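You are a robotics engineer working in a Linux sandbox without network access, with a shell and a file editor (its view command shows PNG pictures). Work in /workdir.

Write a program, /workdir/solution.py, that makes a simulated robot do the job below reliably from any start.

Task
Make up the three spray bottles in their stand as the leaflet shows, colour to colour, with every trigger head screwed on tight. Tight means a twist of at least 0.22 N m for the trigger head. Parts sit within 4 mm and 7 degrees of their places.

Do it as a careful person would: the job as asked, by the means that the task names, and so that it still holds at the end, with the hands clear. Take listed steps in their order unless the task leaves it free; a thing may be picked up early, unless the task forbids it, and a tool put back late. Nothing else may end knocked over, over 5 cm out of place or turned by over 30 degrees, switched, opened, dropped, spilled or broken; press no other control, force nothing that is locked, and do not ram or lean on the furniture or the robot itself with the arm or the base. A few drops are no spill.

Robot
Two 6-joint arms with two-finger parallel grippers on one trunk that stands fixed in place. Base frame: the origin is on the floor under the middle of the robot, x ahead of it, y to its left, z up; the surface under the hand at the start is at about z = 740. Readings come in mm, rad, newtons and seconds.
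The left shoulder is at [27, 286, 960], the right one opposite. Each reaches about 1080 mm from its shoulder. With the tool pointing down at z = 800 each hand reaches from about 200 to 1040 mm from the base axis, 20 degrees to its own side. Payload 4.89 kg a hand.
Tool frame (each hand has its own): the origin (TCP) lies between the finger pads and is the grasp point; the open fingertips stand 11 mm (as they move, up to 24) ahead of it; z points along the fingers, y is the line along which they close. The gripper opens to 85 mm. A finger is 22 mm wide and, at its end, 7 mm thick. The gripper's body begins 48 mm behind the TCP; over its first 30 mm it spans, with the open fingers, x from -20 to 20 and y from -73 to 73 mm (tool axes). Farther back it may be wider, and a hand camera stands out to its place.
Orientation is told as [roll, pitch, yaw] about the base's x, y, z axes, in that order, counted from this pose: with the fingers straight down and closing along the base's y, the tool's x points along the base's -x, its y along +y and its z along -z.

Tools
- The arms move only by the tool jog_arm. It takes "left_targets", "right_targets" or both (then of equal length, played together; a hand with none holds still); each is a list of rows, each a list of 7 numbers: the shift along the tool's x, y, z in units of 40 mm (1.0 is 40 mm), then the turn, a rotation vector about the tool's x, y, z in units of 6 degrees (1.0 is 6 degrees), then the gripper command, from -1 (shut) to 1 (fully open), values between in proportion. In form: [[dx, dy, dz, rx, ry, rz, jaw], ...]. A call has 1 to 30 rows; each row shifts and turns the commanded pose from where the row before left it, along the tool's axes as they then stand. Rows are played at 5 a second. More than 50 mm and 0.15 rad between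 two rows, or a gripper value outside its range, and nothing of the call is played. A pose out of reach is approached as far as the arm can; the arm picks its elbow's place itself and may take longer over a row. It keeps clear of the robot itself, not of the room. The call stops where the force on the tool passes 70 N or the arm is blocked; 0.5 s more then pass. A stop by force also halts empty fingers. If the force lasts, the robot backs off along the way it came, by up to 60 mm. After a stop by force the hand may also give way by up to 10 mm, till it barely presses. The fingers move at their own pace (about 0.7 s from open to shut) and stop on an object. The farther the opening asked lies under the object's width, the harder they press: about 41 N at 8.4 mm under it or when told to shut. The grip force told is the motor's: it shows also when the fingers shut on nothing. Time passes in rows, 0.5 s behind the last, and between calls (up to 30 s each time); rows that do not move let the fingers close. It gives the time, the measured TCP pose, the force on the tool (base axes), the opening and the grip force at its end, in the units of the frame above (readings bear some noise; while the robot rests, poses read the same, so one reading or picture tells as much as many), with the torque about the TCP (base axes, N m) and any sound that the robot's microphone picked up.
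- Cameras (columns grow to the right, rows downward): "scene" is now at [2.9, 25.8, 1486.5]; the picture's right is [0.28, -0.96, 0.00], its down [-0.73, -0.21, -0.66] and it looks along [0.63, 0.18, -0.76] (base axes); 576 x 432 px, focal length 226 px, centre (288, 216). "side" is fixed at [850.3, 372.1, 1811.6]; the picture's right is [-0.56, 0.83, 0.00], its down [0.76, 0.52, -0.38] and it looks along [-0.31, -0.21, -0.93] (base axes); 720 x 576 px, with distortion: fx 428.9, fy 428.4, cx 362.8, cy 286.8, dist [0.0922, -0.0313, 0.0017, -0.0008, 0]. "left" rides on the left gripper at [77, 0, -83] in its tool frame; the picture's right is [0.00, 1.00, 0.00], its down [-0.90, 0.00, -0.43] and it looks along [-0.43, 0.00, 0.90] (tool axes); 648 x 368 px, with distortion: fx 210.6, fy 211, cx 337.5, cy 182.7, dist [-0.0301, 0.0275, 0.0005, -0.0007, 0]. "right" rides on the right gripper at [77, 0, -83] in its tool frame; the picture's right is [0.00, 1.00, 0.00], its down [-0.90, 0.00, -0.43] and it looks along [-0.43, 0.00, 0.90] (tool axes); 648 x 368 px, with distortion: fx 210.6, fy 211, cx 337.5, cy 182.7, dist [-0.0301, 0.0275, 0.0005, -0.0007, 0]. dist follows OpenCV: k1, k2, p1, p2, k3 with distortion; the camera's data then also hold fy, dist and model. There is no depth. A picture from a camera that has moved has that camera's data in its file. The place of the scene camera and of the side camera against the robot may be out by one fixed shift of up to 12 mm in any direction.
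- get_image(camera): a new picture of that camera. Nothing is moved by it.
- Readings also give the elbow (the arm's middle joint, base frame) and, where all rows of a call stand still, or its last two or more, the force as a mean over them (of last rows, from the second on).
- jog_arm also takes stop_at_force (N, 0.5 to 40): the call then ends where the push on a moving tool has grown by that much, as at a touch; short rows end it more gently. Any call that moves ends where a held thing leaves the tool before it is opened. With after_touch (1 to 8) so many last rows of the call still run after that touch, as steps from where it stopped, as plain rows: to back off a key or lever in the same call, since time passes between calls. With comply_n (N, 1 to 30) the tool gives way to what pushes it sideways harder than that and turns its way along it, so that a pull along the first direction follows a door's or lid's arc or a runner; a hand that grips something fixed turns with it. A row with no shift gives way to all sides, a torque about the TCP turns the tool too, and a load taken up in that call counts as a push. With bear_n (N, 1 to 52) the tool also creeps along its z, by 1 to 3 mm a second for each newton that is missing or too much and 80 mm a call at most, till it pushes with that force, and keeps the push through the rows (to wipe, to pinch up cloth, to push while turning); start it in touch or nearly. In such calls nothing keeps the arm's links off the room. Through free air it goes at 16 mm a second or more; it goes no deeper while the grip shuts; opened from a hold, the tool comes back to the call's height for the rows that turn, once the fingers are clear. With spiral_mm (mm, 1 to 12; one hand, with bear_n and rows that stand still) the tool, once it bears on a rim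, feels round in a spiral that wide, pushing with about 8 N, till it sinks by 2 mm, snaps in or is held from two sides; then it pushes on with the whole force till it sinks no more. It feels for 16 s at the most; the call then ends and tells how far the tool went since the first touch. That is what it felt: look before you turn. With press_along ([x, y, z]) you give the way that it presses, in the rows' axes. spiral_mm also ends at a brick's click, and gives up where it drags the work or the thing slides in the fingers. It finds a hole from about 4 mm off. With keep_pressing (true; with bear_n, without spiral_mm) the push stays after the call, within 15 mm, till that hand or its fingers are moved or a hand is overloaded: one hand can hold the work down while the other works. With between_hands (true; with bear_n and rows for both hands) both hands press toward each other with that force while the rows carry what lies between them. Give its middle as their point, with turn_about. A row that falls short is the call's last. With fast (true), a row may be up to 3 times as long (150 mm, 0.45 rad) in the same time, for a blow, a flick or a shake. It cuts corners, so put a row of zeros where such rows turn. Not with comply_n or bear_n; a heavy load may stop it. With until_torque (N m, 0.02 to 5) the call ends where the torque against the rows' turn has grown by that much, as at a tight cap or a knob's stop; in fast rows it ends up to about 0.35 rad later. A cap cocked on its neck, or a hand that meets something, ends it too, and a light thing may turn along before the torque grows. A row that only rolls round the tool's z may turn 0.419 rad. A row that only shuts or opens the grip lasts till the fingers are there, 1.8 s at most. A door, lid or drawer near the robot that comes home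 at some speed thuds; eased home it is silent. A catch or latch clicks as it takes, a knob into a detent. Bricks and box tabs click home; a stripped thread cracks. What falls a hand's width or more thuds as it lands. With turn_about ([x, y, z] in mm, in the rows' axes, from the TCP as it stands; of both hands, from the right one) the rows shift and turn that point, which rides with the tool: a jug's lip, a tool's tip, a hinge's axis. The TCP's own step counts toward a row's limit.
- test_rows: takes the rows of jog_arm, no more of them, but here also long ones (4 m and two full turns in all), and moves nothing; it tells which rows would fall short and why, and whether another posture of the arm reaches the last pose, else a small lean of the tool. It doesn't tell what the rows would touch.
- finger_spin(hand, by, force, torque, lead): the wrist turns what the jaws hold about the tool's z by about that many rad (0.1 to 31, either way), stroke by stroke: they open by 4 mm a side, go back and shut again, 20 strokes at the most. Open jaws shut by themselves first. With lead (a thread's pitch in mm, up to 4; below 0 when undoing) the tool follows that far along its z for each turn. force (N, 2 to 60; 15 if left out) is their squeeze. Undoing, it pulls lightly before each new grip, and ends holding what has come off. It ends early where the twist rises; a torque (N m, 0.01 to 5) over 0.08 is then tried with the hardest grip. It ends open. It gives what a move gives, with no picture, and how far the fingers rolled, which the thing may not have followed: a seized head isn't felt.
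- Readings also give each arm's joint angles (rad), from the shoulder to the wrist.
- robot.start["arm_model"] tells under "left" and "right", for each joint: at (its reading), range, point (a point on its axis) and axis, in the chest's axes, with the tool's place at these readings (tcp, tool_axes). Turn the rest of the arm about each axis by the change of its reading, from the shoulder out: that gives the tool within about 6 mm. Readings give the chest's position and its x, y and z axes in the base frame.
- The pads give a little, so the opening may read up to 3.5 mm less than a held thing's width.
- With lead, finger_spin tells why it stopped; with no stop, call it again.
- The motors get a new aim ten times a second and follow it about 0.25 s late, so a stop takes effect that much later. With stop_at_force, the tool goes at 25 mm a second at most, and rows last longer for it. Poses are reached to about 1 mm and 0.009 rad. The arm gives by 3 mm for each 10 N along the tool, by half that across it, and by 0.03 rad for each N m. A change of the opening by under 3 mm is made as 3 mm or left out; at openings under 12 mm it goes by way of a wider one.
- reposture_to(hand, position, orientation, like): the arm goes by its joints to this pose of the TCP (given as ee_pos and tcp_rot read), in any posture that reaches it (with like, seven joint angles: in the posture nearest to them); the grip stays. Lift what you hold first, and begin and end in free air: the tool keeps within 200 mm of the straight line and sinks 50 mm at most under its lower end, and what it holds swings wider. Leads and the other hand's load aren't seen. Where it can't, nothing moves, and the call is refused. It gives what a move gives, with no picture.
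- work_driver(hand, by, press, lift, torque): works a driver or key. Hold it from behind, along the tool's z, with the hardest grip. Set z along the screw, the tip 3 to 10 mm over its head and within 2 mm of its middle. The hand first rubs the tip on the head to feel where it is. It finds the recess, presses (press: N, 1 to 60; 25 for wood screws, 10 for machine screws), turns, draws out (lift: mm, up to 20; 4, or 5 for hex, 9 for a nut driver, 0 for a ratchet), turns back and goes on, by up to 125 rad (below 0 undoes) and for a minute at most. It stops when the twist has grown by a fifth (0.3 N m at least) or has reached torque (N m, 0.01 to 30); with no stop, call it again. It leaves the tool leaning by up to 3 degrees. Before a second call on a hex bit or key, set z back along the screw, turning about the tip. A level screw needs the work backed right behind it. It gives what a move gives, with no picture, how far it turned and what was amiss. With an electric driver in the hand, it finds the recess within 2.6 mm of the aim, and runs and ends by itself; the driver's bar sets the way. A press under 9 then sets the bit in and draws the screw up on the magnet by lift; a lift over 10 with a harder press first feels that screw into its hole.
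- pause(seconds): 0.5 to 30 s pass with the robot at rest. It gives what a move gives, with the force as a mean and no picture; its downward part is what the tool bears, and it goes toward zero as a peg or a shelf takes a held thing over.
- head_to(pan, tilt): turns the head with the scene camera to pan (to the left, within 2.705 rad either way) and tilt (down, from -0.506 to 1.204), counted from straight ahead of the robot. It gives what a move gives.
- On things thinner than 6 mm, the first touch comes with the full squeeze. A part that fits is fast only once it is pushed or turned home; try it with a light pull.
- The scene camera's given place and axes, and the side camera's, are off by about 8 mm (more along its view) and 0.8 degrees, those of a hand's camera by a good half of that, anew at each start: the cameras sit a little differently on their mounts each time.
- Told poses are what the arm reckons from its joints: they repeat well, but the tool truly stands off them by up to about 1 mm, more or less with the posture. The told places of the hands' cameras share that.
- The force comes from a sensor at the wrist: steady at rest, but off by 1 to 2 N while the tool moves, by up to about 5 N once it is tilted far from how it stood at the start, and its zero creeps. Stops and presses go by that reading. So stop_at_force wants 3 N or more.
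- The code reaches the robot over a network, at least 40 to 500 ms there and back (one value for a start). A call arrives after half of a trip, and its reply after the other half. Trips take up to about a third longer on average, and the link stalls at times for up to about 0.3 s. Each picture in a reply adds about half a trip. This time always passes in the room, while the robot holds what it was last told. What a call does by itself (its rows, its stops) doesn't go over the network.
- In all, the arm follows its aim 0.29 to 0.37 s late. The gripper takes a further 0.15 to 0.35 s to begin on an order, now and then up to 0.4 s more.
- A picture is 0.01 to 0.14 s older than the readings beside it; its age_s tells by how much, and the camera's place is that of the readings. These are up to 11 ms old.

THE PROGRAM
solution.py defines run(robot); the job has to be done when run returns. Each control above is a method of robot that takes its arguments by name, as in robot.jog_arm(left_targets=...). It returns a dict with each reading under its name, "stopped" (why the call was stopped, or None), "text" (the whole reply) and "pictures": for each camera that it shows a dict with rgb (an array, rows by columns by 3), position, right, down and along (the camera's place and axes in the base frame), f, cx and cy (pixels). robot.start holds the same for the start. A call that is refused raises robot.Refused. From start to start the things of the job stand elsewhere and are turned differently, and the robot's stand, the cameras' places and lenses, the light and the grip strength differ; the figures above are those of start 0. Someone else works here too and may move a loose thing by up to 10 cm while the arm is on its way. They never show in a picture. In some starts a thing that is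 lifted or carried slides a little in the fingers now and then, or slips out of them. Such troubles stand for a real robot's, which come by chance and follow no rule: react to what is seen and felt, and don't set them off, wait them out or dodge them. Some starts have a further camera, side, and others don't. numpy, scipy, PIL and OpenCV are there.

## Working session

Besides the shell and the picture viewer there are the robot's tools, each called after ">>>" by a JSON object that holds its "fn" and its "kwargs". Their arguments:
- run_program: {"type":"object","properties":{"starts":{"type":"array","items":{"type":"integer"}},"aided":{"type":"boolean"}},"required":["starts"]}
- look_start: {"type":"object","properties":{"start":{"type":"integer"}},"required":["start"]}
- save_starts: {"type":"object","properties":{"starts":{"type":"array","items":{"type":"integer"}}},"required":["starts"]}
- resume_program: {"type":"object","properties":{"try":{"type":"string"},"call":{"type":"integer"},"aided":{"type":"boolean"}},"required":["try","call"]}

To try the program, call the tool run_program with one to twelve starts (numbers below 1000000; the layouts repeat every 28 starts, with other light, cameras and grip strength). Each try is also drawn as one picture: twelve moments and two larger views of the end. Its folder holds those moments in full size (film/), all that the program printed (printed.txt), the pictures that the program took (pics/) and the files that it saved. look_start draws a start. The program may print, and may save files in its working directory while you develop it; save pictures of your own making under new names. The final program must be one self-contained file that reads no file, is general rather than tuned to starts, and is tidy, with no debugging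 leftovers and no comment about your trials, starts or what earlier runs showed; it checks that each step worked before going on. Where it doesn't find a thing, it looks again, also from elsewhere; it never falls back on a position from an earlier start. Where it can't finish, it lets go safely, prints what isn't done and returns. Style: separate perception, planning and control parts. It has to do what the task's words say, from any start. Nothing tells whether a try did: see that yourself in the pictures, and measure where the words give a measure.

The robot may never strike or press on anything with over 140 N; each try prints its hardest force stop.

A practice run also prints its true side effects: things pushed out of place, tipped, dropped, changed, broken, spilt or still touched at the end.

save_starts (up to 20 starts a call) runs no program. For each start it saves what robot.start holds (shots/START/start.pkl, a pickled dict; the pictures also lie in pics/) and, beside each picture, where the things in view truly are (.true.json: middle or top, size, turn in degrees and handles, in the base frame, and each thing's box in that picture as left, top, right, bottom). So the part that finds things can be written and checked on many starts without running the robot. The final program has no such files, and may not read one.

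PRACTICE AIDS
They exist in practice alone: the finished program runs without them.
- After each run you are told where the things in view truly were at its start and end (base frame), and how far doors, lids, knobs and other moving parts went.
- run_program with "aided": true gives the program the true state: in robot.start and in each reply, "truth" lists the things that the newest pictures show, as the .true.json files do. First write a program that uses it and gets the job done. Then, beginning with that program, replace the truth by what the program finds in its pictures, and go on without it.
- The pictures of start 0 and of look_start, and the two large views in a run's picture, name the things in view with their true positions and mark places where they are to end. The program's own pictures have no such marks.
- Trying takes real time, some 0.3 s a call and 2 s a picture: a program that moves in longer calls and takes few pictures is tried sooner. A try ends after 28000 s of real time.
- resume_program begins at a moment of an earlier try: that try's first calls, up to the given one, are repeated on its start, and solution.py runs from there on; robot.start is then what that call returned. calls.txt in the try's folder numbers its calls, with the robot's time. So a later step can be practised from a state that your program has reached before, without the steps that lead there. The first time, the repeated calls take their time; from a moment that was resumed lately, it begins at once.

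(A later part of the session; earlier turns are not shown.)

```bash
cd /workdir; ls; ls dev runs; cat dev/p1_common.py; cat dev/kin.py
```

```text
dev
pics
runs
shots
solution.py
start0
dev:
base.py
cal.py
kin.py
lay.py
lay.txt
m.png
m1.png
mont.py
p1_common.py
rect.py
sm.py
t.py
tk.py

runs:
003_start0
004_start0
005_start0
006_start0
007_start0
008_start0
009_start0
010_start0
011_start11
011_start13
011_start16
011_start18
011_start2
011_start20
011_start23
011_start26
011_start4
011_start6
011_start8
011_start9
"""Makes up three spray bottles in their stand: bottles, collars, dip tubes, trigger heads.

Parts of this file: geometry and part shapes, perception, planning, control, the job.
Lengths are in mm; a pose is a 4 x 4 matrix in the robot's base frame.
"""
import itertools

import cv2
import numpy as np
from scipy import ndimage
from scipy.optimize import least_squares
from scipy.spatial import ConvexHull, cKDTree
from scipy.spatial.transform import Rotation

# ======================================================================================
# Geometry
# ======================================================================================

TABLE = 740.0
UP = np.array([0.0, 0.0, 1.0])
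DEG = np.pi / 180


def shift(x=0.0, y=0.0, z=0.0):
    pose = np.eye(4)
    pose[:3, 3] = x, y, z
    return pose


def turn(x=0.0, y=0.0, z=0.0):
    """The pose that turns by this rotation vector, in degrees."""
    pose = np.eye(4)
    pose[:3, :3] = cv2.Rodrigues(np.array([x, y, z], float) * DEG)[0]
    return pose


def inverse(pose):
    return np.linalg.inv(pose)


def apply(pose, points):
    return np.asarray(points, float) @ pose[:3, :3].T + pose[:3, 3]


def unit(vectors):
    return vectors / np.maximum(np.linalg.norm(vectors, axis=-1, keepdims=True), 1e-12)


def wrap(degrees, period=360.0):
    return (degrees + period / 2) % period - period / 2


def yaw_of(pose):
    return np.arctan2(pose[1, 0] - pose[0, 1], pose[0, 0] + pose[1, 1]) / DEG


def tilt_of(pose):
    return np.arccos(np.clip(pose[2, 2], -1, 1)) / DEG


def rotation_between(a, b):
    """The rotation vector from pose a to pose b, in degrees about the axes of a."""
    return Rotation.from_matrix(a[:3, :3].T @ b[:3, :3]).as_rotvec() / DEG


def gap(a, b):
    """How far apart two poses are, in mm and in degrees."""
    return np.linalg.norm(a[:3, 3] - b[:3, 3]), np.linalg.norm(rotation_between(a, b))


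def blend(a, b, share):
    place = a[:3, 3] + share * (b[:3, 3] - a[:3, 3])
    return shift(*(place - a[:3, 3])) @ a @ turn(*(share * rotation_between(a, b)))


def tool_pose(place, yaw=0.0, pitch=0.0, roll=0.0):
    """A pose of the tool; with no angles the fingers point straight down."""
    return shift(*place) @ turn(z=yaw) @ turn(y=pitch) @ turn(x=roll) @ turn(y=180)


def fingertip(opening):
    """How far the fingertips stand ahead of the TCP: they swing on links as they close."""
    return np.sqrt(57.15 ** 2 - (opening / 2 - 5.5) ** 2) - 32.6

class Kinematics:
    """Closed-form kinematics of one arm, elbow up and with the wrist as at the start."""

    def __init__(self, model, chest):
        joints = [0, 1, 3, 4, 5, 6]
        points = np.array(model["point"])[joints] + chest
        axes = np.array(model["axis"])[joints]
        normal = axes[1]
        self.base = points[0]
        self.limits = np.array(model["range"])[joints] + [0.06, -0.06]
        self.limits[2, 0] = 0.22
        self.limits[4] = 0.3, np.pi - 0.3
        self.upper, self.fore = (np.linalg.norm(np.cross(points[i + 1] - points[i], normal)) for i in (1, 2))
        self.wrist = np.linalg.norm(np.cross(points[4] - points[5], axes[5]))
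        self.hand = abs((points[4] - chest - model["tcp"]) @ axes[5])
        self.offset = (points[4] - self.base) @ normal

    def solve(self, poses):
        """Joint angles for tool poses, and how far (rad) they stay inside their limits."""
        along, across = poses[..., :3, 2], poses[..., :3, 1]
        centre = poses[..., :3, 3] - self.hand * along - self.base
        reach = np.sqrt(np.maximum(centre[..., 0] ** 2 + centre[..., 1] ** 2 - self.offset ** 2, 1.0))
        pan = np.arctan2(centre[..., 1], centre[..., 0]) - np.arctan2(self.offset, reach)
        out, normal = self.plane(pan)
        link = unit(np.cross(along, normal))
        link_out, link_up = (link * out).sum(-1), link[..., 2]
        far, high = reach - self.wrist * link_out, centre[..., 2] - self.wrist * link_up
        cosine = (far ** 2 + high ** 2 - self.upper ** 2 - self.fore ** 2) / (2 * self.upper * self.fore)
        elbow = np.arccos(np.clip(cosine, -1, 1))
        lift = np.arctan2(far, high) - np.arctan2(self.fore * np.sin(elbow), self.upper + self.fore * cosine)
        bend = lift + elbow - np.arctan2(-link_up, link_out)
        swing = np.arccos(np.clip((normal * along).sum(-1), -1, 1))
        level = np.cross(link, along)
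        roll = np.arctan2((across * link).sum(-1), (across * level).sum(-1))
        joints = np.stack([pan, lift, elbow, bend, swing, roll], -1)
        slack = np.minimum(joints - self.limits[:, 0], self.limits[:, 1] - joints).min(-1)
        return joints, np.where(reach > 1.0, slack, -1.0)

    @staticmethod
    def plane(pan):
        zero = np.zeros_like(pan)
        return np.stack([np.cos(pan), np.sin(pan), zero], -1), np.stack([-np.sin(pan), np.cos(pan), zero], -1)

    def forward(self, joints):
        """Tool poses for joint angles, and the elbow and wrist points on the way there."""
        pan, lift, elbow, bend, swing, roll = np.moveaxis(joints, -1, 0)
        out, normal = self.plane(pan)

        def ray(angle):
            return np.sin(angle)[..., None] * out + np.cos(angle)[..., None] * UP

        knee = self.base + self.upper * ray(lift)
        first = knee + self.fore * ray(lift + elbow)
        second = first + self.offset * normal
        link = ray(lift + elbow - bend + np.pi / 2)
        third = second + self.wrist * link
        along = np.cos(swing)[..., None] * normal + np.sin(swing)[..., None] * np.cross(normal, link)
        across = np.cos(roll)[..., None] * np.cross(link, along) + np.sin(roll)[..., None] * link
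        poses = np.zeros(pan.shape + (4, 4))
        poses[..., :3, :] = np.stack([np.cross(across, along), across, along, third + self.hand * along], -1)
        poses[..., 3, 3] = 1
        return poses, np.stack([knee, first, second, third], -2)
```

```bash
cd /workdir; cat dev/base.py; cat dev/cal.py; cat dev/rect.py; cat dev/sm.py
```

```text
import numpy as np
from scipy.spatial.transform import Rotation as Rot
DOWN = np.diag([-1.0, 1.0, -1.0])
def rpy_to_R(r): return Rot.from_euler('xyz', r).as_matrix() @ DOWN
def R_to_rpy(R): return Rot.from_matrix(R @ DOWN).as_euler('xyz')
def ori(yaw=0, pitch=0, roll=0): return rpy_to_R(np.radians([roll, pitch, yaw]))
class Arm:
    def __init__(s, robot, side):
        s.robot=robot; s.side=side; s.last=robot.start; s.jaw=1.0
    def pose(s):
        return np.array(s.last[s.side+'_ee_pos'],float), rpy_to_R(s.last[s.side+'_tcp_rot'])
    def rows(s, way, jaw, step=40, turn=0.13):
        p,R=s.pose(); out=[]
        for p1,R1 in way:
            p1=np.array(p1,float)
            rv=Rot.from_matrix(R.T@R1).as_rotvec()
            n=int(max(1,np.ceil(np.linalg.norm(p1-p)/step),np.ceil(np.linalg.norm(rv)/turn)))
            d=(p1-p)/n
            for i in range(n):
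                out.append(list(R.T@d/40)+list(rv/n/np.radians(6))+[jaw])
                R=R@Rot.from_rotvec(rv/n).as_matrix()
            p=p1
        return out
    def go(s,p,R=None,jaw=None,step=40,**kw):
        if R is None: R=s.pose()[1]
        if jaw is not None: s.jaw=jaw
        rows=s.rows([(p,R)],s.jaw,step)
        for i in range(0,len(rows),30):
            s.last=s.robot.jog_arm(**{s.side+'_targets':[[float(x) for x in r] for r in rows[i:i+30]]},**kw)
            if s.last['stopped']: break
        return s.last
import pickle
np.set_printoptions(suppress=True,linewidth=200)
CAM_P=np.array([77.,0,-83]); 
_a=np.array([-0.43,0,0.903]); _a/=np.linalg.norm(_a)
CAM_R=np.column_stack([[0,1,0],np.cross(_a,[0,1,0]),_a])
def look_pose(target,dist,yaw,pitch=0,roll=0,up=12):
    R=ori(yaw,pitch,roll)
    d=CAM_R@np.array([0,-np.sin(np.radians(up)),np.cos(np.radians(up))])
    return np.array(target,float)-R@(CAM_P+d*dist),R
SHOTS=[]
def snap(robot,cam,tag=''):
    r=robot.get_image(camera=cam); p=dict(r['pictures'][cam]); p['cam']=cam; p['tag']=tag; p['truth']=r.get('truth'); SHOTS.append(p); return p
def dump(): pickle.dump(SHOTS,open('shots.pkl','wb'))
def J(w): return float(np.clip(w/42.5-1,-1,1))
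def tip(w): return 11+np.sqrt(57.15**2-(37-(85-w)/2)**2)-43.6
def rep(a,tag):
    r=a.last;s=a.side
    print(tag,r['t'],r[s+'_ee_pos'],np.round(np.degrees(r[s+'_tcp_rot']),1),'F',r[s+'_ft_force'],'T',r[s+'_ft_torque'],'o',r[s+'_opening'],r[s+'_grasp_force'],(r['stopped'] or '')[:70],{k:v for k,v in r.items() if not k.startswith(('left','right','chest','head ','head,','stopped')) and k not in('t','text','stopped','truth','pictures')} or '')
def grip(a,w):
    a.jaw=J(w); a.last=a.robot.jog_arm(**{a.side+'_targets':[[0,0,0,0,0,0,a.jaw]]})
def up(a,z): p,R=a.pose(); a.go([p[0],p[1],z])
def over(a,p,R,z=1050):
    up(a,z); a.go([p[0],p[1],z],R); a.go(p,R)
def tr(robot,cam,name):
    p=snap(robot,cam); return [(t['name'],t['centre'],t['yaw'],t['tilt']) for t in p['truth'] if name in t['name']]
def near(robot,cam,name,c):
    T=tr(robot,cam,name); return min(T,key=lambda t:np.hypot(t[1][0]-c[0],t[1][1]-c[1])) if T else None
import numpy as np, cv2, pickle, time
from scipy.spatial.transform import Rotation as Rot
from scipy.optimize import least_squares
def Kof(p): return np.array([[p['f'],0,p['cx']],[0,p.get('fy',p['f']),p['cy']],[0,0,1.]])
def Rof(p):
    R=np.column_stack([p['right'],p['down'],p['along']]); u,_,v=np.linalg.svd(R); return u@v
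def rays(p,uv):
    n=cv2.undistortPoints(np.asarray(uv,float).reshape(-1,1,2),Kof(p),np.array(p['dist'],float)).reshape(-1,2)
    d=np.c_[n,np.ones(len(n))]; return d/np.linalg.norm(d,axis=1)[:,None]
def finger_mask(shape):
    m=np.full(shape[:2],255,np.uint8)
    cv2.fillPoly(m,[np.array([[0,368],[60,320],[185,255],[225,210],[275,210],[275,320],[400,320],[400,210],[450,210],[490,255],[648,330],[648,368]])],0)
    return m
def calibrate(P,verbose=True):
    sift=cv2.SIFT_create(contrastThreshold=0.02)
    F=[]
    for p in P:
        g=cv2.cvtColor(p['rgb'],cv2.COLOR_RGB2GRAY)
        k,d=sift.detectAndCompute(g,finger_mask(g.shape))
        F.append((rays(p,np.array([x.pt for x in k])-0.25+OFF),d))
    bf=cv2.BFMatcher()
    A=[];B=[];I=[];J=[]
    Rs=np.array([Rof(p) for p in P]); Ts=np.array([p['position'] for p in P])
    for i in range(len(P)):
        for j in range(i):
            for m,n in bf.knnMatch(F[i][1],F[j][1],k=2):
                if m.distance<0.75*n.distance:
                    A.append(F[i][0][m.queryIdx]);B.append(F[j][0][m.trainIdx]);I.append(i);J.append(j)
    A,B,I,J=map(np.array,(A,B,I,J))
    def res(x,sel=slice(None)):
        R=Rs@Rot.from_rotvec(x[3:]*1e-3).as_matrix(); T=Ts+Rs@x[:3]
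        a=np.einsum('nij,nj->ni',R[I[sel]],A[sel]); b=np.einsum('nij,nj->ni',R[J[sel]],B[sel]); t=T[J[sel]]-T[I[sel]]
        t/=np.linalg.norm(t,axis=1)[:,None]
        na=np.cross(t,a); nb=np.cross(t,b)
        return 210*np.sum(na*b,1)/np.sqrt((na**2).sum(1)+(nb**2).sum(1))
    x=np.zeros(6)
    for gate,sc in [(8,1.5),(2,0.4),(1,0.25)]:
        sel=np.abs(res(x))<gate
        s=least_squares(lambda x:np.r_[res(x,sel),x*0.02],x,loss='cauchy',f_scale=sc); x=s.x
    if verbose: print(len(A),sel.sum(),np.round(x,2),np.median(np.abs(res(x,sel))),np.round(np.sqrt(np.diag(np.linalg.inv(s.jac.T@s.jac)))*0.3,2))
    return x
OFF=0.5
if __name__=='__main__':
    S=pickle.load(open('runs/004_start0/shots.pkl','rb'))
    out={}
    for OFF in (0,0.5):
      for cam in ('left','right'):
        t=time.time()
        P=[p for p in S if p['cam']==cam and p['tag']=='cal']
        calibrate(P); calibrate(P[::2]); calibrate(P[1::2])
        out[cam]=calibrate([p for p in S if p['cam']==cam and p['tag']!='grip']); print(time.time()-t)
import numpy as np, cv2, pickle, sys
sys.path.insert(0,'dev')
from cal import Kof,Rof
from scipy.spatial.transform import Rotation as Rot
CAL={'left':np.array([1.54,0.06,-1.63,1.7,-10.3,0.38]),'right':np.array([0.06,-3.76,5.22,1.17,-4.16,2.05])}
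def cam(p):
    x=CAL[p['cam']]; R=Rof(p); return R@Rot.from_rotvec(x[3:]*1e-3).as_matrix(), p['position']+R@x[:3]
def proj(p,X):
    R,T=cam(p); c=(X-T)@R; x=c[...,0]/c[...,2]; y=c[...,1]/c[...,2]; k1,k2,p1,p2,_=p['dist']; r=x*x+y*y; g=1+k1*r+k2*r*r
    return np.stack([p['f']*(x*g+2*p1*x*y+p2*(r+2*x*x))+p['cx']-.5,p['fy']*(y*g+p1*(r+2*y*y)+2*p2*x*y)+p['cy']-.5],-1)
def rect(p,o,u,v,ur,vr,s=5,grid=10,gain=1.3):
    o,u,v=map(np.array,(o,u,v))
    a=np.arange(ur[0],ur[1],1/s); b=np.arange(vr[1],vr[0],-1/s)
    X=o+a[None,:,None]*u+b[:,None,None]*v
    uv=proj(p,X).astype(np.float32)
    im=cv2.remap(p['rgb'][:,:,::-1].copy(),uv[...,0],uv[...,1],cv2.INTER_CUBIC)
    im=np.clip(im*gain,0,255).astype(np.uint8)
    ov=im.copy()
    for g in range(-400,400,grid):
        if ur[0]<=g<ur[1]: x=int(round((g-ur[0])*s)); cv2.line(ov,(x,0),(x,9999),(0,255,255),1); cv2.putText(im,str(g),(x+1,10),0,0.33,(255,0,255),1); cv2.putText(ov,str(g),(x+1,10),0,0.33,(255,0,255),1)
        if vr[0]<g<=vr[1]: y=int(round((vr[1]-g)*s)); cv2.line(ov,(0,y),(9999,y),(0,255,255),1); cv2.putText(im,str(g),(1,y-1),0,0.33,(255,0,255),1); cv2.putText(ov,str(g),(1,y-1),0,0.33,(255,0,255),1)
    return cv2.addWeighted(im,0.72,ov,0.28,0)
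def row(ims):
    h=max(i.shape[0] for i in ims); return np.hstack([np.pad(i,((0,h-i.shape[0]),(0,4),(0,0))) for i in ims])
def col(ims):
    w=max(i.shape[1] for i in ims); return np.vstack([np.pad(i,((0,4),(0,w-i.shape[1]),(0,0))) for i in ims])
import cv2,numpy as np,sys,pickle
# sm.py pkl cols scale x0,y0,x1,y1 idx...
S=pickle.load(open(sys.argv[1],'rb')); cols=int(sys.argv[2]); sc=float(sys.argv[3]); x0,y0,x1,y1=map(int,sys.argv[4].split(','))
ims=[]
for k in map(int,sys.argv[5:]):
    i=S[k]['rgb'][y0:y1,x0:x1,::-1][::-1,::-1].copy()
    i=cv2.resize(i,None,fx=sc,fy=sc,interpolation=cv2.INTER_CUBIC if sc>1 else cv2.INTER_AREA)
    cv2.putText(i,str(k)+' '+str(S[k].get('tag','')),(3,12),0,0.45,(0,255,255),1); ims.append(i)
h,w=ims[0].shape[:2]; rows=(len(ims)+cols-1)//cols
M=np.zeros((rows*h,cols*w,3),np.uint8)
for k,i in enumerate(ims): M[k//cols*h:k//cols*h+i.shape[0],k%cols*w:k%cols*w+i.shape[1]]=i
cv2.imwrite('dev/m.png',M)
```

```bash
cd /workdir; cat dev/lay.txt
```

```text
== 0 4 [608.1, 145.8, 1089.2] [567.2, -264.7, 1114.4] [0.283, 0.855]
 | bottle(604,227,763 y-91 t0) | counter(446,251,826 y86 t0) | dip(475,-194,835 y-90 t0) (571,-194) (666,-195) | glass(796,571,826 y160 t0) | spray(849,214,873 y-92 t0) | trigger(439,121,757 y55 t94) (541,-97,782 y125 t0) (646,-136,765 y-99 t94) | warning(355,353,745 y157 t0) (369,234,745 y-174 t0) (428,620,751 y154 t15) | washroom(535,555,834 y-90 t0)
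== 1 4 [540.4, 150.0, 1083.3] [581.0, -380.2, 1067.3] [0.22, 0.986]
   ?? {'name': 'yellow display tray left inner wall', 'centre': [655.0, -431.0, 741.0], 'handles': [[655.0, -412.0, 741.0]], 'moves': 'turns', 'axis': [1.0, 0.0, 0.0], 'pivot': [655.0, -457.0, 741.0], 'now': 0.0, 'shut_open': [90.0, 0.0]}
 | bottle(522,159,763 y-89 t0) | counter(386,285,826 y7 t0) | dip(357,-233,835 y-86 t0) (452,-226) (546,-220) | glass(417,205,826 y141 t0) | trigger(330,57,757 y-140 t94) (445,-120,782 y-176 t0) (638,-134,757 y89 t94) | warning(439,600,745 y-95 t0) (523,582,745 y128 t0) (643,554,751 y-137 t14) | washroom(485,505,834 y-90 t0)
== 2 4 [474.5, 0.1, 1139.9] [398.9, -439.9, 1114.2] [0.237, 1.037]
 | bottle(448,60,763 y-92 t0) | counter(390,633,762 y-162 t90) | dip(322,-315,835 y-86 t0) (417,-307) (511,-300) | glass(564,263,834 y-89 t0) | spray(746,49,873 y-102 t0) | trigger(412,-248,764 y-86 t0) (240,-249,760 y-176 t85) (451,-223,782 y3 t0) (583,-337,762 y-83 t105) | warning(255,171,745 y74 t0) (331,135,745 y170 t0) (332,201,745 y168 t0) | washroom(435,405,834 y-90 t0)
== 3 4 [555.3, 71.7, 1072.5] [623.2, -493.4, 1075.6] [0.23, 0.963]
   ?? {'name': 'yellow display tray left outer wall', 'centre': [655.0, -490.0, 741.0], 'moves': 'turns', 'axis': [1.0, 0.0, 0.0], 'pivot': [655.0, -517.0, 741.0], 'now': 0.0, 'shut_open': [90.0, 0.0]}
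   ?? {'name': 'yellow display tray left wall top', 'centre': [655.0, -460.0, 741.0], 'moves': 'turns', 'axis': [1.0, 0.0, 0.0], 'pivot': [655.0, -464.0, 741.0], 'now': 0.0, 'shut_open': [90.0, 0.0]}
 | bottle(540,154,763 y-90 t0) | counter(300,264,826 y-27 t0) | dip(381,-236,835 y-87 t0) (476,-231) (571,-227) | glass(695,586,826 y-176 t0) | trigger(307,-230,759 y-177 t84) (484,-160,782 y-75 t0) (644,-140,757 y41 t94) | warning(407,174,745 y-94 t0) (442,314,745 y-135 t0) (551,369,753 y150 t0) | washroom(485,505,834 y-90 t0)
== 4 4 [559.9, 25.0, 1076.1] [643.4, -475.8, 1064.4] [0.234, 0.895]
   ?? {'name': 'yellow display tray left inner wall', 'centre': [705.0, -531.0, 741.0], 'handles': [[705.0, -513.0, 741.0]], 'moves': 'turns', 'axis': [1.0, 0.0, 0.0], 'pivot': [705.0, -557.0, 741.0], 'now': 0.0, 'shut_open': [90.0, 0.0]}
 | bottle(511,39,763 y-46 t0) | counter(338,576,772 y17 t91) | dip(440,-300,835 y-90 t0) (535,-300) (630,-300) | glass(758,318,826 y113 t0) | trigger(385,-169,762 y-169 t105) (535,-194,782 y180 t0) (729,-328,759 y46 t90) | warning(438,235,745 y169 t0) (631,469,751 y32 t15) (651,250,751 y-178 t15) | washroom(535,405,834 y-90 t0)
== 5 4 [613.0, 246.1, 1137.0] [478.6, -291.1, 1136.6] [0.37, 0.983]
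 | bottle(509,220,763 y-92 t0) | counter(364,195,826 y172 t0) | dip(343,-193,835 y-89 t0) (438,-190) (533,-188) | glass(571,471,834 y-32 t0) | spray(734,173,873 y-98 t0) | trigger(295,-31,762 y115 t105) (436,-84,782 y-179 t0) (633,-171,757 y-29 t87) | warning(271,606,750 y-78 t13) (276,538,751 y-93 t15) (278,421,751 y-162 t15) | washroom(435,555,834 y-90 t0)
== 6 4 [473.6, 23.0, 1118.5] [585.8, -372.0, 1121.6] [0.173, 0.909]
   ?? {'name': 'yellow display tray left inner wall', 'centre': [655.0, -481.0, 741.0], 'handles': [[655.0, -462.0, 741.0]], 'moves': 'turns', 'axis': [1.0, 0.0, 0.0], 'pivot': [655.0, -507.0, 741.0], 'now': 0.0, 'shut_open': [90.0, 0.0]}
 | bottle(541,118,763 y100 t0) | counter(316,265,826 y-79 t0) | dip(379,-272,835 y-94 t0) (474,-279) (569,-286) | glass(808,482,826 y-159 t0) | trigger(301,19,757 y163 t94) (482,-173,782 y176 t0) (673,-258,757 y116 t94) | warning(407,197,745 y175 t0) (429,538,745 y104 t0) (525,536,745 y-43 t0) | washroom(485,455,834 y-90 t0)
== 7 4 [474.1, 18.4, 1110.2] [490.4, -486.6, 1043.9] [0.007, 1.004]
   ?? {'name': 'yellow display tray left front ear', 'centre': [561.0, -589.0, 741.0], 'handles': [[565.0, -563.0, 741.0]], 'moves': 'turns', 'axis': [1.0, 0.0, 0.0], 'pivot': [559.0, -620.0, 741.0], 'now': 0.0, 'shut_open': [90.0, 0.0]}
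 | bottle(484,70,763 y-91 t0) | counter(418,294,834 y138 t0) | dip(377,-303,835 y-87 t0) (473,-297) (567,-291) | glass(710,421,762 y-83 t90) | trigger(286,-173,760 y-148 t89) (369,-387,757 y-103 t87) (466,-191,782 y-177 t0) | warning(373,162,745 y-42 t0) (376,81,745 y-28 t0) (394,484,745 y-159 t0) | washroom(470,396,834 y-90 t0)
== 8 4 [619.5, 271.5, 1129.6] [539.5, -153.1, 1038.2] [0.36, 0.951]
 | bottle(549,249,763 y-93 t0) | counter(326,426,826 y10 t0) | dip(390,-100,835 y-90 t0) (485,-100) (580,-100) | glass(587,787,765 y162 t88) | trigger(485,-40,764 y-90 t0) (326,128,757 y159 t94) (429,-152,762 y-93 t105) (511,-53,765 y-29 t94) | warning(338,321,745 y86 t0) (430,324,745 y147 t0) (714,613,745 y-135 t0) | washroom(458,542,834 y-180 t0)
== 9 4 [569.8, 211.3, 1042.9] [637.5, -278.4, 1086.3] [0.278, 0.892]
 | bottle(641,158,763 y-91 t0) | counter(665,674,762 y146 t90) | dip(465,-207,835 y-86 t0) (560,-200) (655,-193) | glass(455,585,826 y-17 t0) | trigger(556,-140,764 y-86 t0) (553,-94,782 y-176 t0) (647,-87,782 y-176 t0) (742,-183,760 y4 t86) | warning(419,195,745 y174 t0) (522,144,745 y-92 t0) (654,432,753 y8 t0) | washroom(535,419,834 y-141 t0)
== 10 4 [602.6, 219.9, 1063.2] [534.5, -262.9, 1040.3] [0.337, 0.942]
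 | bottle(590,151,763 y-99 t0) | counter(474,606,826 y-48 t0) | dip(415,-213,835 y-91 t0) (510,-214) (605,-215) | glass(816,429,772 y-97 t91) | trigger(511,-154,764 y-91 t0) (360,-114,762 y176 t105) (421,126,757 y48 t94) (522,-110,782 y-86 t0) | warning(352,352,745 y47 t0) (466,253,745 y-140 t0) (469,351,751 y51 t16) | washroom(584,429,834 y-166 t0)
== 11 4 [547.6, 116.5, 1085.9] [523.9, -359.7, 1102.0] [0.154, 0.963]
 | bottle(525,111,763 y-93 t0) | counter(584,640,772 y-154 t91) | dip(406,-287,835 y-93 t0) (501,-292) (596,-298) | glass(616,195,826 y91 t0) | spray(767,116,873 y-94 t0) | trigger(318,-314,760 y174 t101) (402,170,757 y45 t94) (460,-226,765 y0 t94) | warning(347,377,753 y106 t0) (360,304,752 y163 t18) (587,322,753 y-164 t0) | washroom(485,455,834 y-90 t0)
== 12 4 [625.3, 178.9, 1040.2] [521.7, -205.5, 1090.1] [0.318, 0.965]
 | bottle(509,214,763 y-93 t0) | counter(663,578,826 y18 t0) | dip(301,-151,835 y-91 t0) (396,-153) (491,-154) | glass(696,515,762 y126 t90) | spray(745,158,873 y-107 t0) | trigger(265,42,758 y63 t84) (438,-30,765 y-149 t94) (513,-52,782 y1 t0) | warning(278,546,752 y99 t17) (329,402,751 y129 t16) (359,205,745 y-106 t0) | washroom(435,555,834 y-90 t0)
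== 13 4 [548.9, 113.8, 1119.2] [559.9, -417.2, 1057.0] [0.18, 1.005]
   ?? {'name': 'yellow display tray left inner wall', 'centre': [605.0, -431.0, 741.0], 'handles': [[605.0, -413.0, 741.0]], 'moves': 'turns', 'axis': [1.0, 0.0, 0.0], 'pivot': [605.0, -457.0, 741.0], 'now': 0.0, 'shut_open': [90.0, 0.0]}
 | bottle(448,158,763 y-90 t0) | counter(310,223,826 y117 t0) | dip(335,-211,835 y-87 t0) (430,-205) (525,-200) | glass(627,519,826 y78 t0) | trigger(272,-125,762 y28 t91) (351,-293,757 y93 t94) (424,-99,782 y-177 t0) | warning(313,566,750 y156 t12) (325,33,745 y113 t0) (552,352,750 y-32 t11) | washroom(422,505,834 y-84 t0)
== 14 4 [552.4, 95.9, 1085.8] [471.1, -486.9, 1040.1] [0.131, 0.902]
   ?? {'name': 'yellow display tray left front ear', 'centre': [611.0, -589.0, 741.0], 'handles': [[615.0, -563.0, 741.0]], 'moves': 'turns', 'axis': [1.0, 0.0, 0.0], 'pivot': [609.0, -620.0, 741.0], 'now': 0.0, 'shut_open': [90.0, 0.0]}
 | bottle(601,51,763 y-91 t0) | counter(823,459,826 y105 t0) | dip(400,-319,835 y-90 t0) (495,-319) (590,-319) | glass(577,506,826 y-10 t0) | spray(796,28,873 y-93 t0) | trigger(338,-127,758 y95 t90) (411,25,757 y48 t94) (495,-212,782 y-180 t0) | warning(386,435,753 y-105 t0) (419,178,745 y141 t0) (688,311,753 y80 t21) | washroom(535,405,834 y-90 t0)
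== 15 4 [520.1, 210.0, 1061.0] [603.0, -262.6, 1114.7] [0.281, 0.995]
 | bottle(461,180,763 y21 t0) | counter(449,348,826 y-140 t0) | dip(377,-143,835 y-94 t0) (472,-149) (567,-155) | glass(596,425,834 y37 t0) | spray(777,241,873 y-98 t0) | trigger(283,-162,760 y-125 t89) (479,-43,782 y176 t0) (644,-98,762 y-25 t105) | warning(359,488,753 y-56 t0) (636,653,745 y-11 t0) (685,516,745 y-125 t0) | washroom(485,555,834 y-90 t0)
== 16 4 [548.6, 114.4, 1139.3] [505.2, -362.4, 1066.8] [0.129, 0.958]
 | bottle(550,102,763 y-89 t0) | counter(659,271,826 y107 t0) | dip(396,-247,835 y-93 t0) (491,-251) (586,-256) | glass(379,237,826 y-62 t0) | trigger(494,-192,764 y-93 t0) (342,-329,757 y-102 t90) (496,-145,782 y177 t0) (531,-305,762 y-93 t90) | warning(456,280,745 y-69 t0) (596,555,745 y-130 t0) (690,407,752 y102 t19) | washroom(535,455,834 y-90 t0)
== 17 4 [543.6, 136.3, 1083.9] [633.0, -373.8, 1089.7] [0.286, 0.901]
   ?? {'name': 'yellow display tray left front ear', 'centre': [611.0, -439.0, 741.0], 'handles': [[615.0, -413.0, 741.0]], 'moves': 'turns', 'axis': [1.0, 0.0, 0.0], 'pivot': [609.0, -470.0, 741.0], 'now': 0.0, 'shut_open': [90.0, 0.0]}
 | bottle(536,177,763 y-91 t0) | counter(366,399,834 y-160 t0) | dip(408,-181,835 y-91 t0) (503,-183) (598,-185) | glass(752,479,762 y84 t90) | trigger(413,-72,782 y-45 t0) (506,-76,782 y179 t0) (621,17,757 y25 t95) | warning(355,294,745 y172 t0) (391,209,745 y-132 t0) (472,635,745 y-112 t0) | washroom(515,524,834 y-91 t0)
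== 18 4 [556.0, 68.0, 1062.7] [507.3, -388.6, 1066.2] [0.25, 1.035]
 | bottle(484,121,763 y-97 t0) | counter(277,137,826 y51 t0) | dip(325,-249,835 y-91 t0) (420,-250) (515,-251) | glass(300,242,826 y144 t0) | spray(758,118,873 y-83 t0) | trigger(318,-98,764 y-22 t94) (400,-326,760 y-31 t89) (466,-202,765 y-180 t94) | warning(263,558,745 y-47 t0) (273,469,751 y-81 t14) (303,386,753 y23 t0) | washroom(435,455,834 y-90 t0)
== 19 4 [547.9, 118.7, 1049.5] [627.0, -504.5, 1076.1] [-0.002, 0.871]
   ?? {'name': 'yellow display tray left front ear', 'centre': [661.0, -589.0, 741.0], 'handles': [[665.0, -563.0, 741.0]], 'moves': 'turns', 'axis': [1.0, 0.0, 0.0], 'pivot': [659.0, -620.0, 741.0], 'now': 0.0, 'shut_open': [90.0, 0.0]}
 | bottle(615,67,763 y-91 t0) | counter(470,138,826 y-166 t0) | dip(490,-300,835 y-90 t0) (585,-300) (680,-300) | glass(845,321,826 y-99 t0) | trigger(574,-372,760 y-90 t86) (585,-193,782 y-180 t0) (665,-158,765 y-74 t94) | warning(425,284,751 y118 t15) (497,-14,745 y172 t0) (719,209,745 y97 t0) | washroom(585,405,834 y-90 t0)
== 20 4 [621.4, 286.9, 1136.9] [540.4, -148.2, 1038.2] [0.246, 0.904]
 | bottle(525,264,763 y-82 t0) | counter(496,784,762 y-178 t90) | dip(390,-100,835 y-90 t0) (485,-100) (580,-100) | glass(788,643,762 y-152 t90) | trigger(485,-40,764 y-90 t0) (387,118,757 y15 t94) (443,-166,761 y-101 t102) (485,6,782 y180 t0) | warning(342,332,745 y154 t0) (382,247,745 y-157 t0) (560,685,745 y177 t0) | washroom(479,602,834 y-91 t0)
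== 21 4 [546.0, 235.3, 1110.7] [517.3, -216.1, 1102.5] [0.438, 1.012]
 | bottle(498,197,763 y-95 t0) | counter(319,651,826 y113 t0) | dip(392,-153,835 y-90 t0) (487,-152) (582,-152) | glass(355,281,826 y122 t0) | spray(793,207,873 y-84 t0) | trigger(325,28,758 y100 t84) (335,141,757 y-40 t94) (529,-74,765 y19 t94) | warning(291,372,745 y-21 t0) (384,404,752 y-71 t18) (645,488,751 y-169 t15) | washroom(485,555,834 y-90 t0)
== 22 4 [553.9, 83.2, 1045.1] [567.8, -396.9, 1127.1] [0.084, 0.852]
 | bottle(583,105,763 y-88 t0) | counter(496,178,762 y17 t90) | dip(510,-293,835 y-87 t0) (605,-288) (700,-283) | glass(826,465,826 y88 t0) | spray(872,98,873 y-91 t0) | trigger(456,-171,762 y140 t90) (599,-182,782 y-177 t0) (795,-198,757 y3 t88) | warning(473,-23,745 y55 t0) (693,292,750 y31 t12) (732,462,751 y-78 t16) | washroom(574,448,834 y-87 t0)
== 23 4 [672.1, 296.7, 1055.1] [650.9, -327.0, 1091.2] [0.279, 0.852]
 | bottle(643,198,763 y-92 t0) | counter(494,343,826 y-80 t0) | dip(529,-192,835 y-88 t0) (624,-189) (719,-185) | glass(869,545,772 y84 t91) | spray(899,255,873 y-77 t0) | trigger(500,111,757 y121 t94) (620,-82,782 y-178 t0) (738,-125,764 y-22 t94) | warning(484,426,753 y-22 t0) (487,250,745 y111 t0) (703,424,753 y-76 t0) | washroom(584,556,834 y-92 t0)
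== 24 4 [540.0, 149.9, 1099.8] [522.4, -344.7, 1094.2] [0.316, 0.97]
 | bottle(460,210,763 y-90 t0) | counter(708,627,762 y-97 t90) | dip(346,-175,835 y-93 t0) (441,-180) (536,-185) | glass(653,451,826 y-111 t0) | spray(726,164,873 y-93 t0) | trigger(304,15,757 y-171 t94) (438,-126,765 y-72 t94) (574,-11,760 y94 t89) | warning(282,436,753 y6 t0) (336,290,745 y12 t0) (364,151,745 y-146 t0) | washroom(422,549,834 y-89 t0)
== 25 4 [587.8, 285.7, 1039.6] [536.9, -162.1, 1043.1] [0.304, 0.925]
 | bottle(631,265,763 y109 t0) | counter(466,302,826 y32 t0) | dip(466,-98,835 y-94 t0) (561,-105) (656,-112) | glass(834,612,762 y-100 t90) | spray(865,220,873 y-92 t0) | trigger(565,-46,764 y-94 t0) (393,-17,758 y176 t86) (471,193,757 y126 t94) (569,1,782 y176 t0) | warning(426,634,751 y147 t15) (522,707,745 y-72 t0) (662,680,750 y31 t11) | washroom(624,519,834 y-74 t0)
== 26 4 [560.3, 11.3, 1091.0] [368.4, -476.9, 1087.8] [0.073, 0.969]
   ?? {'name': 'yellow display tray left front ear', 'centre': [511.0, -589.0, 741.0], 'handles': [[515.0, -563.0, 741.0]], 'moves': 'turns', 'axis': [1.0, 0.0, 0.0], 'pivot': [509.0, -620.0, 741.0], 'now': 0.0, 'shut_open': [90.0, 0.0]}
 | bottle(415,70,763 y-110 t0) | counter(391,280,834 y-171 t0) | dip(314,-319,835 y-96 t0) (408,-328) (503,-337) | glass(758,318,826 y8 t0) | spray(736,43,873 y-87 t0) | trigger(242,-217,759 y-176 t92) (390,-248,782 y-166 t0) (517,-198,765 y84 t97) | warning(240,319,745 y-63 t0) (256,456,745 y157 t0) (665,318,745 y-140 t0) | washroom(435,405,834 y-90 t0)
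== 27 4 [535.1, 167.2, 1114.2] [575.0, -282.6, 1093.6] [0.438, 0.988]
   ?? {'name': 'yellow display tray left inner wall', 'centre': [605.0, -381.0, 741.0], 'handles': [[605.0, -363.0, 741.0]], 'moves': 'turns', 'axis': [1.0, 0.0, 0.0], 'pivot': [605.0, -407.0, 741.0], 'now': 0.0, 'shut_open': [90.0, 0.0]}
 | bottle(499,228,763 y-91 t0) | counter(400,726,762 y-149 t90) | dip(309,-173,835 y-96 t0) (403,-184) (498,-194) | glass(687,460,773 y-122 t91) | trigger(270,6,759 y84 t86) (438,-98,782 y-168 t0) (593,-166,760 y-31 t100) | warning(253,461,745 y-82 t0) (398,172,745 y-81 t0) (401,264,745 y66 t0) | washroom(435,555,834 y-90 t0)
```

```bash
cd /workdir; python dev/sm.py runs/011_start8/shots.pkl 3 0.8 0,0,648,368 0 1 2 3 4 5 6 7 8 9 10 11; cp dev/m.png dev/m1.png; python dev/sm.py runs/011_start8/shots.pkl 3 0.8 0,0,648,368 12 13 14 15 16 17 18 19 20 21
```

```text
(no output)
```

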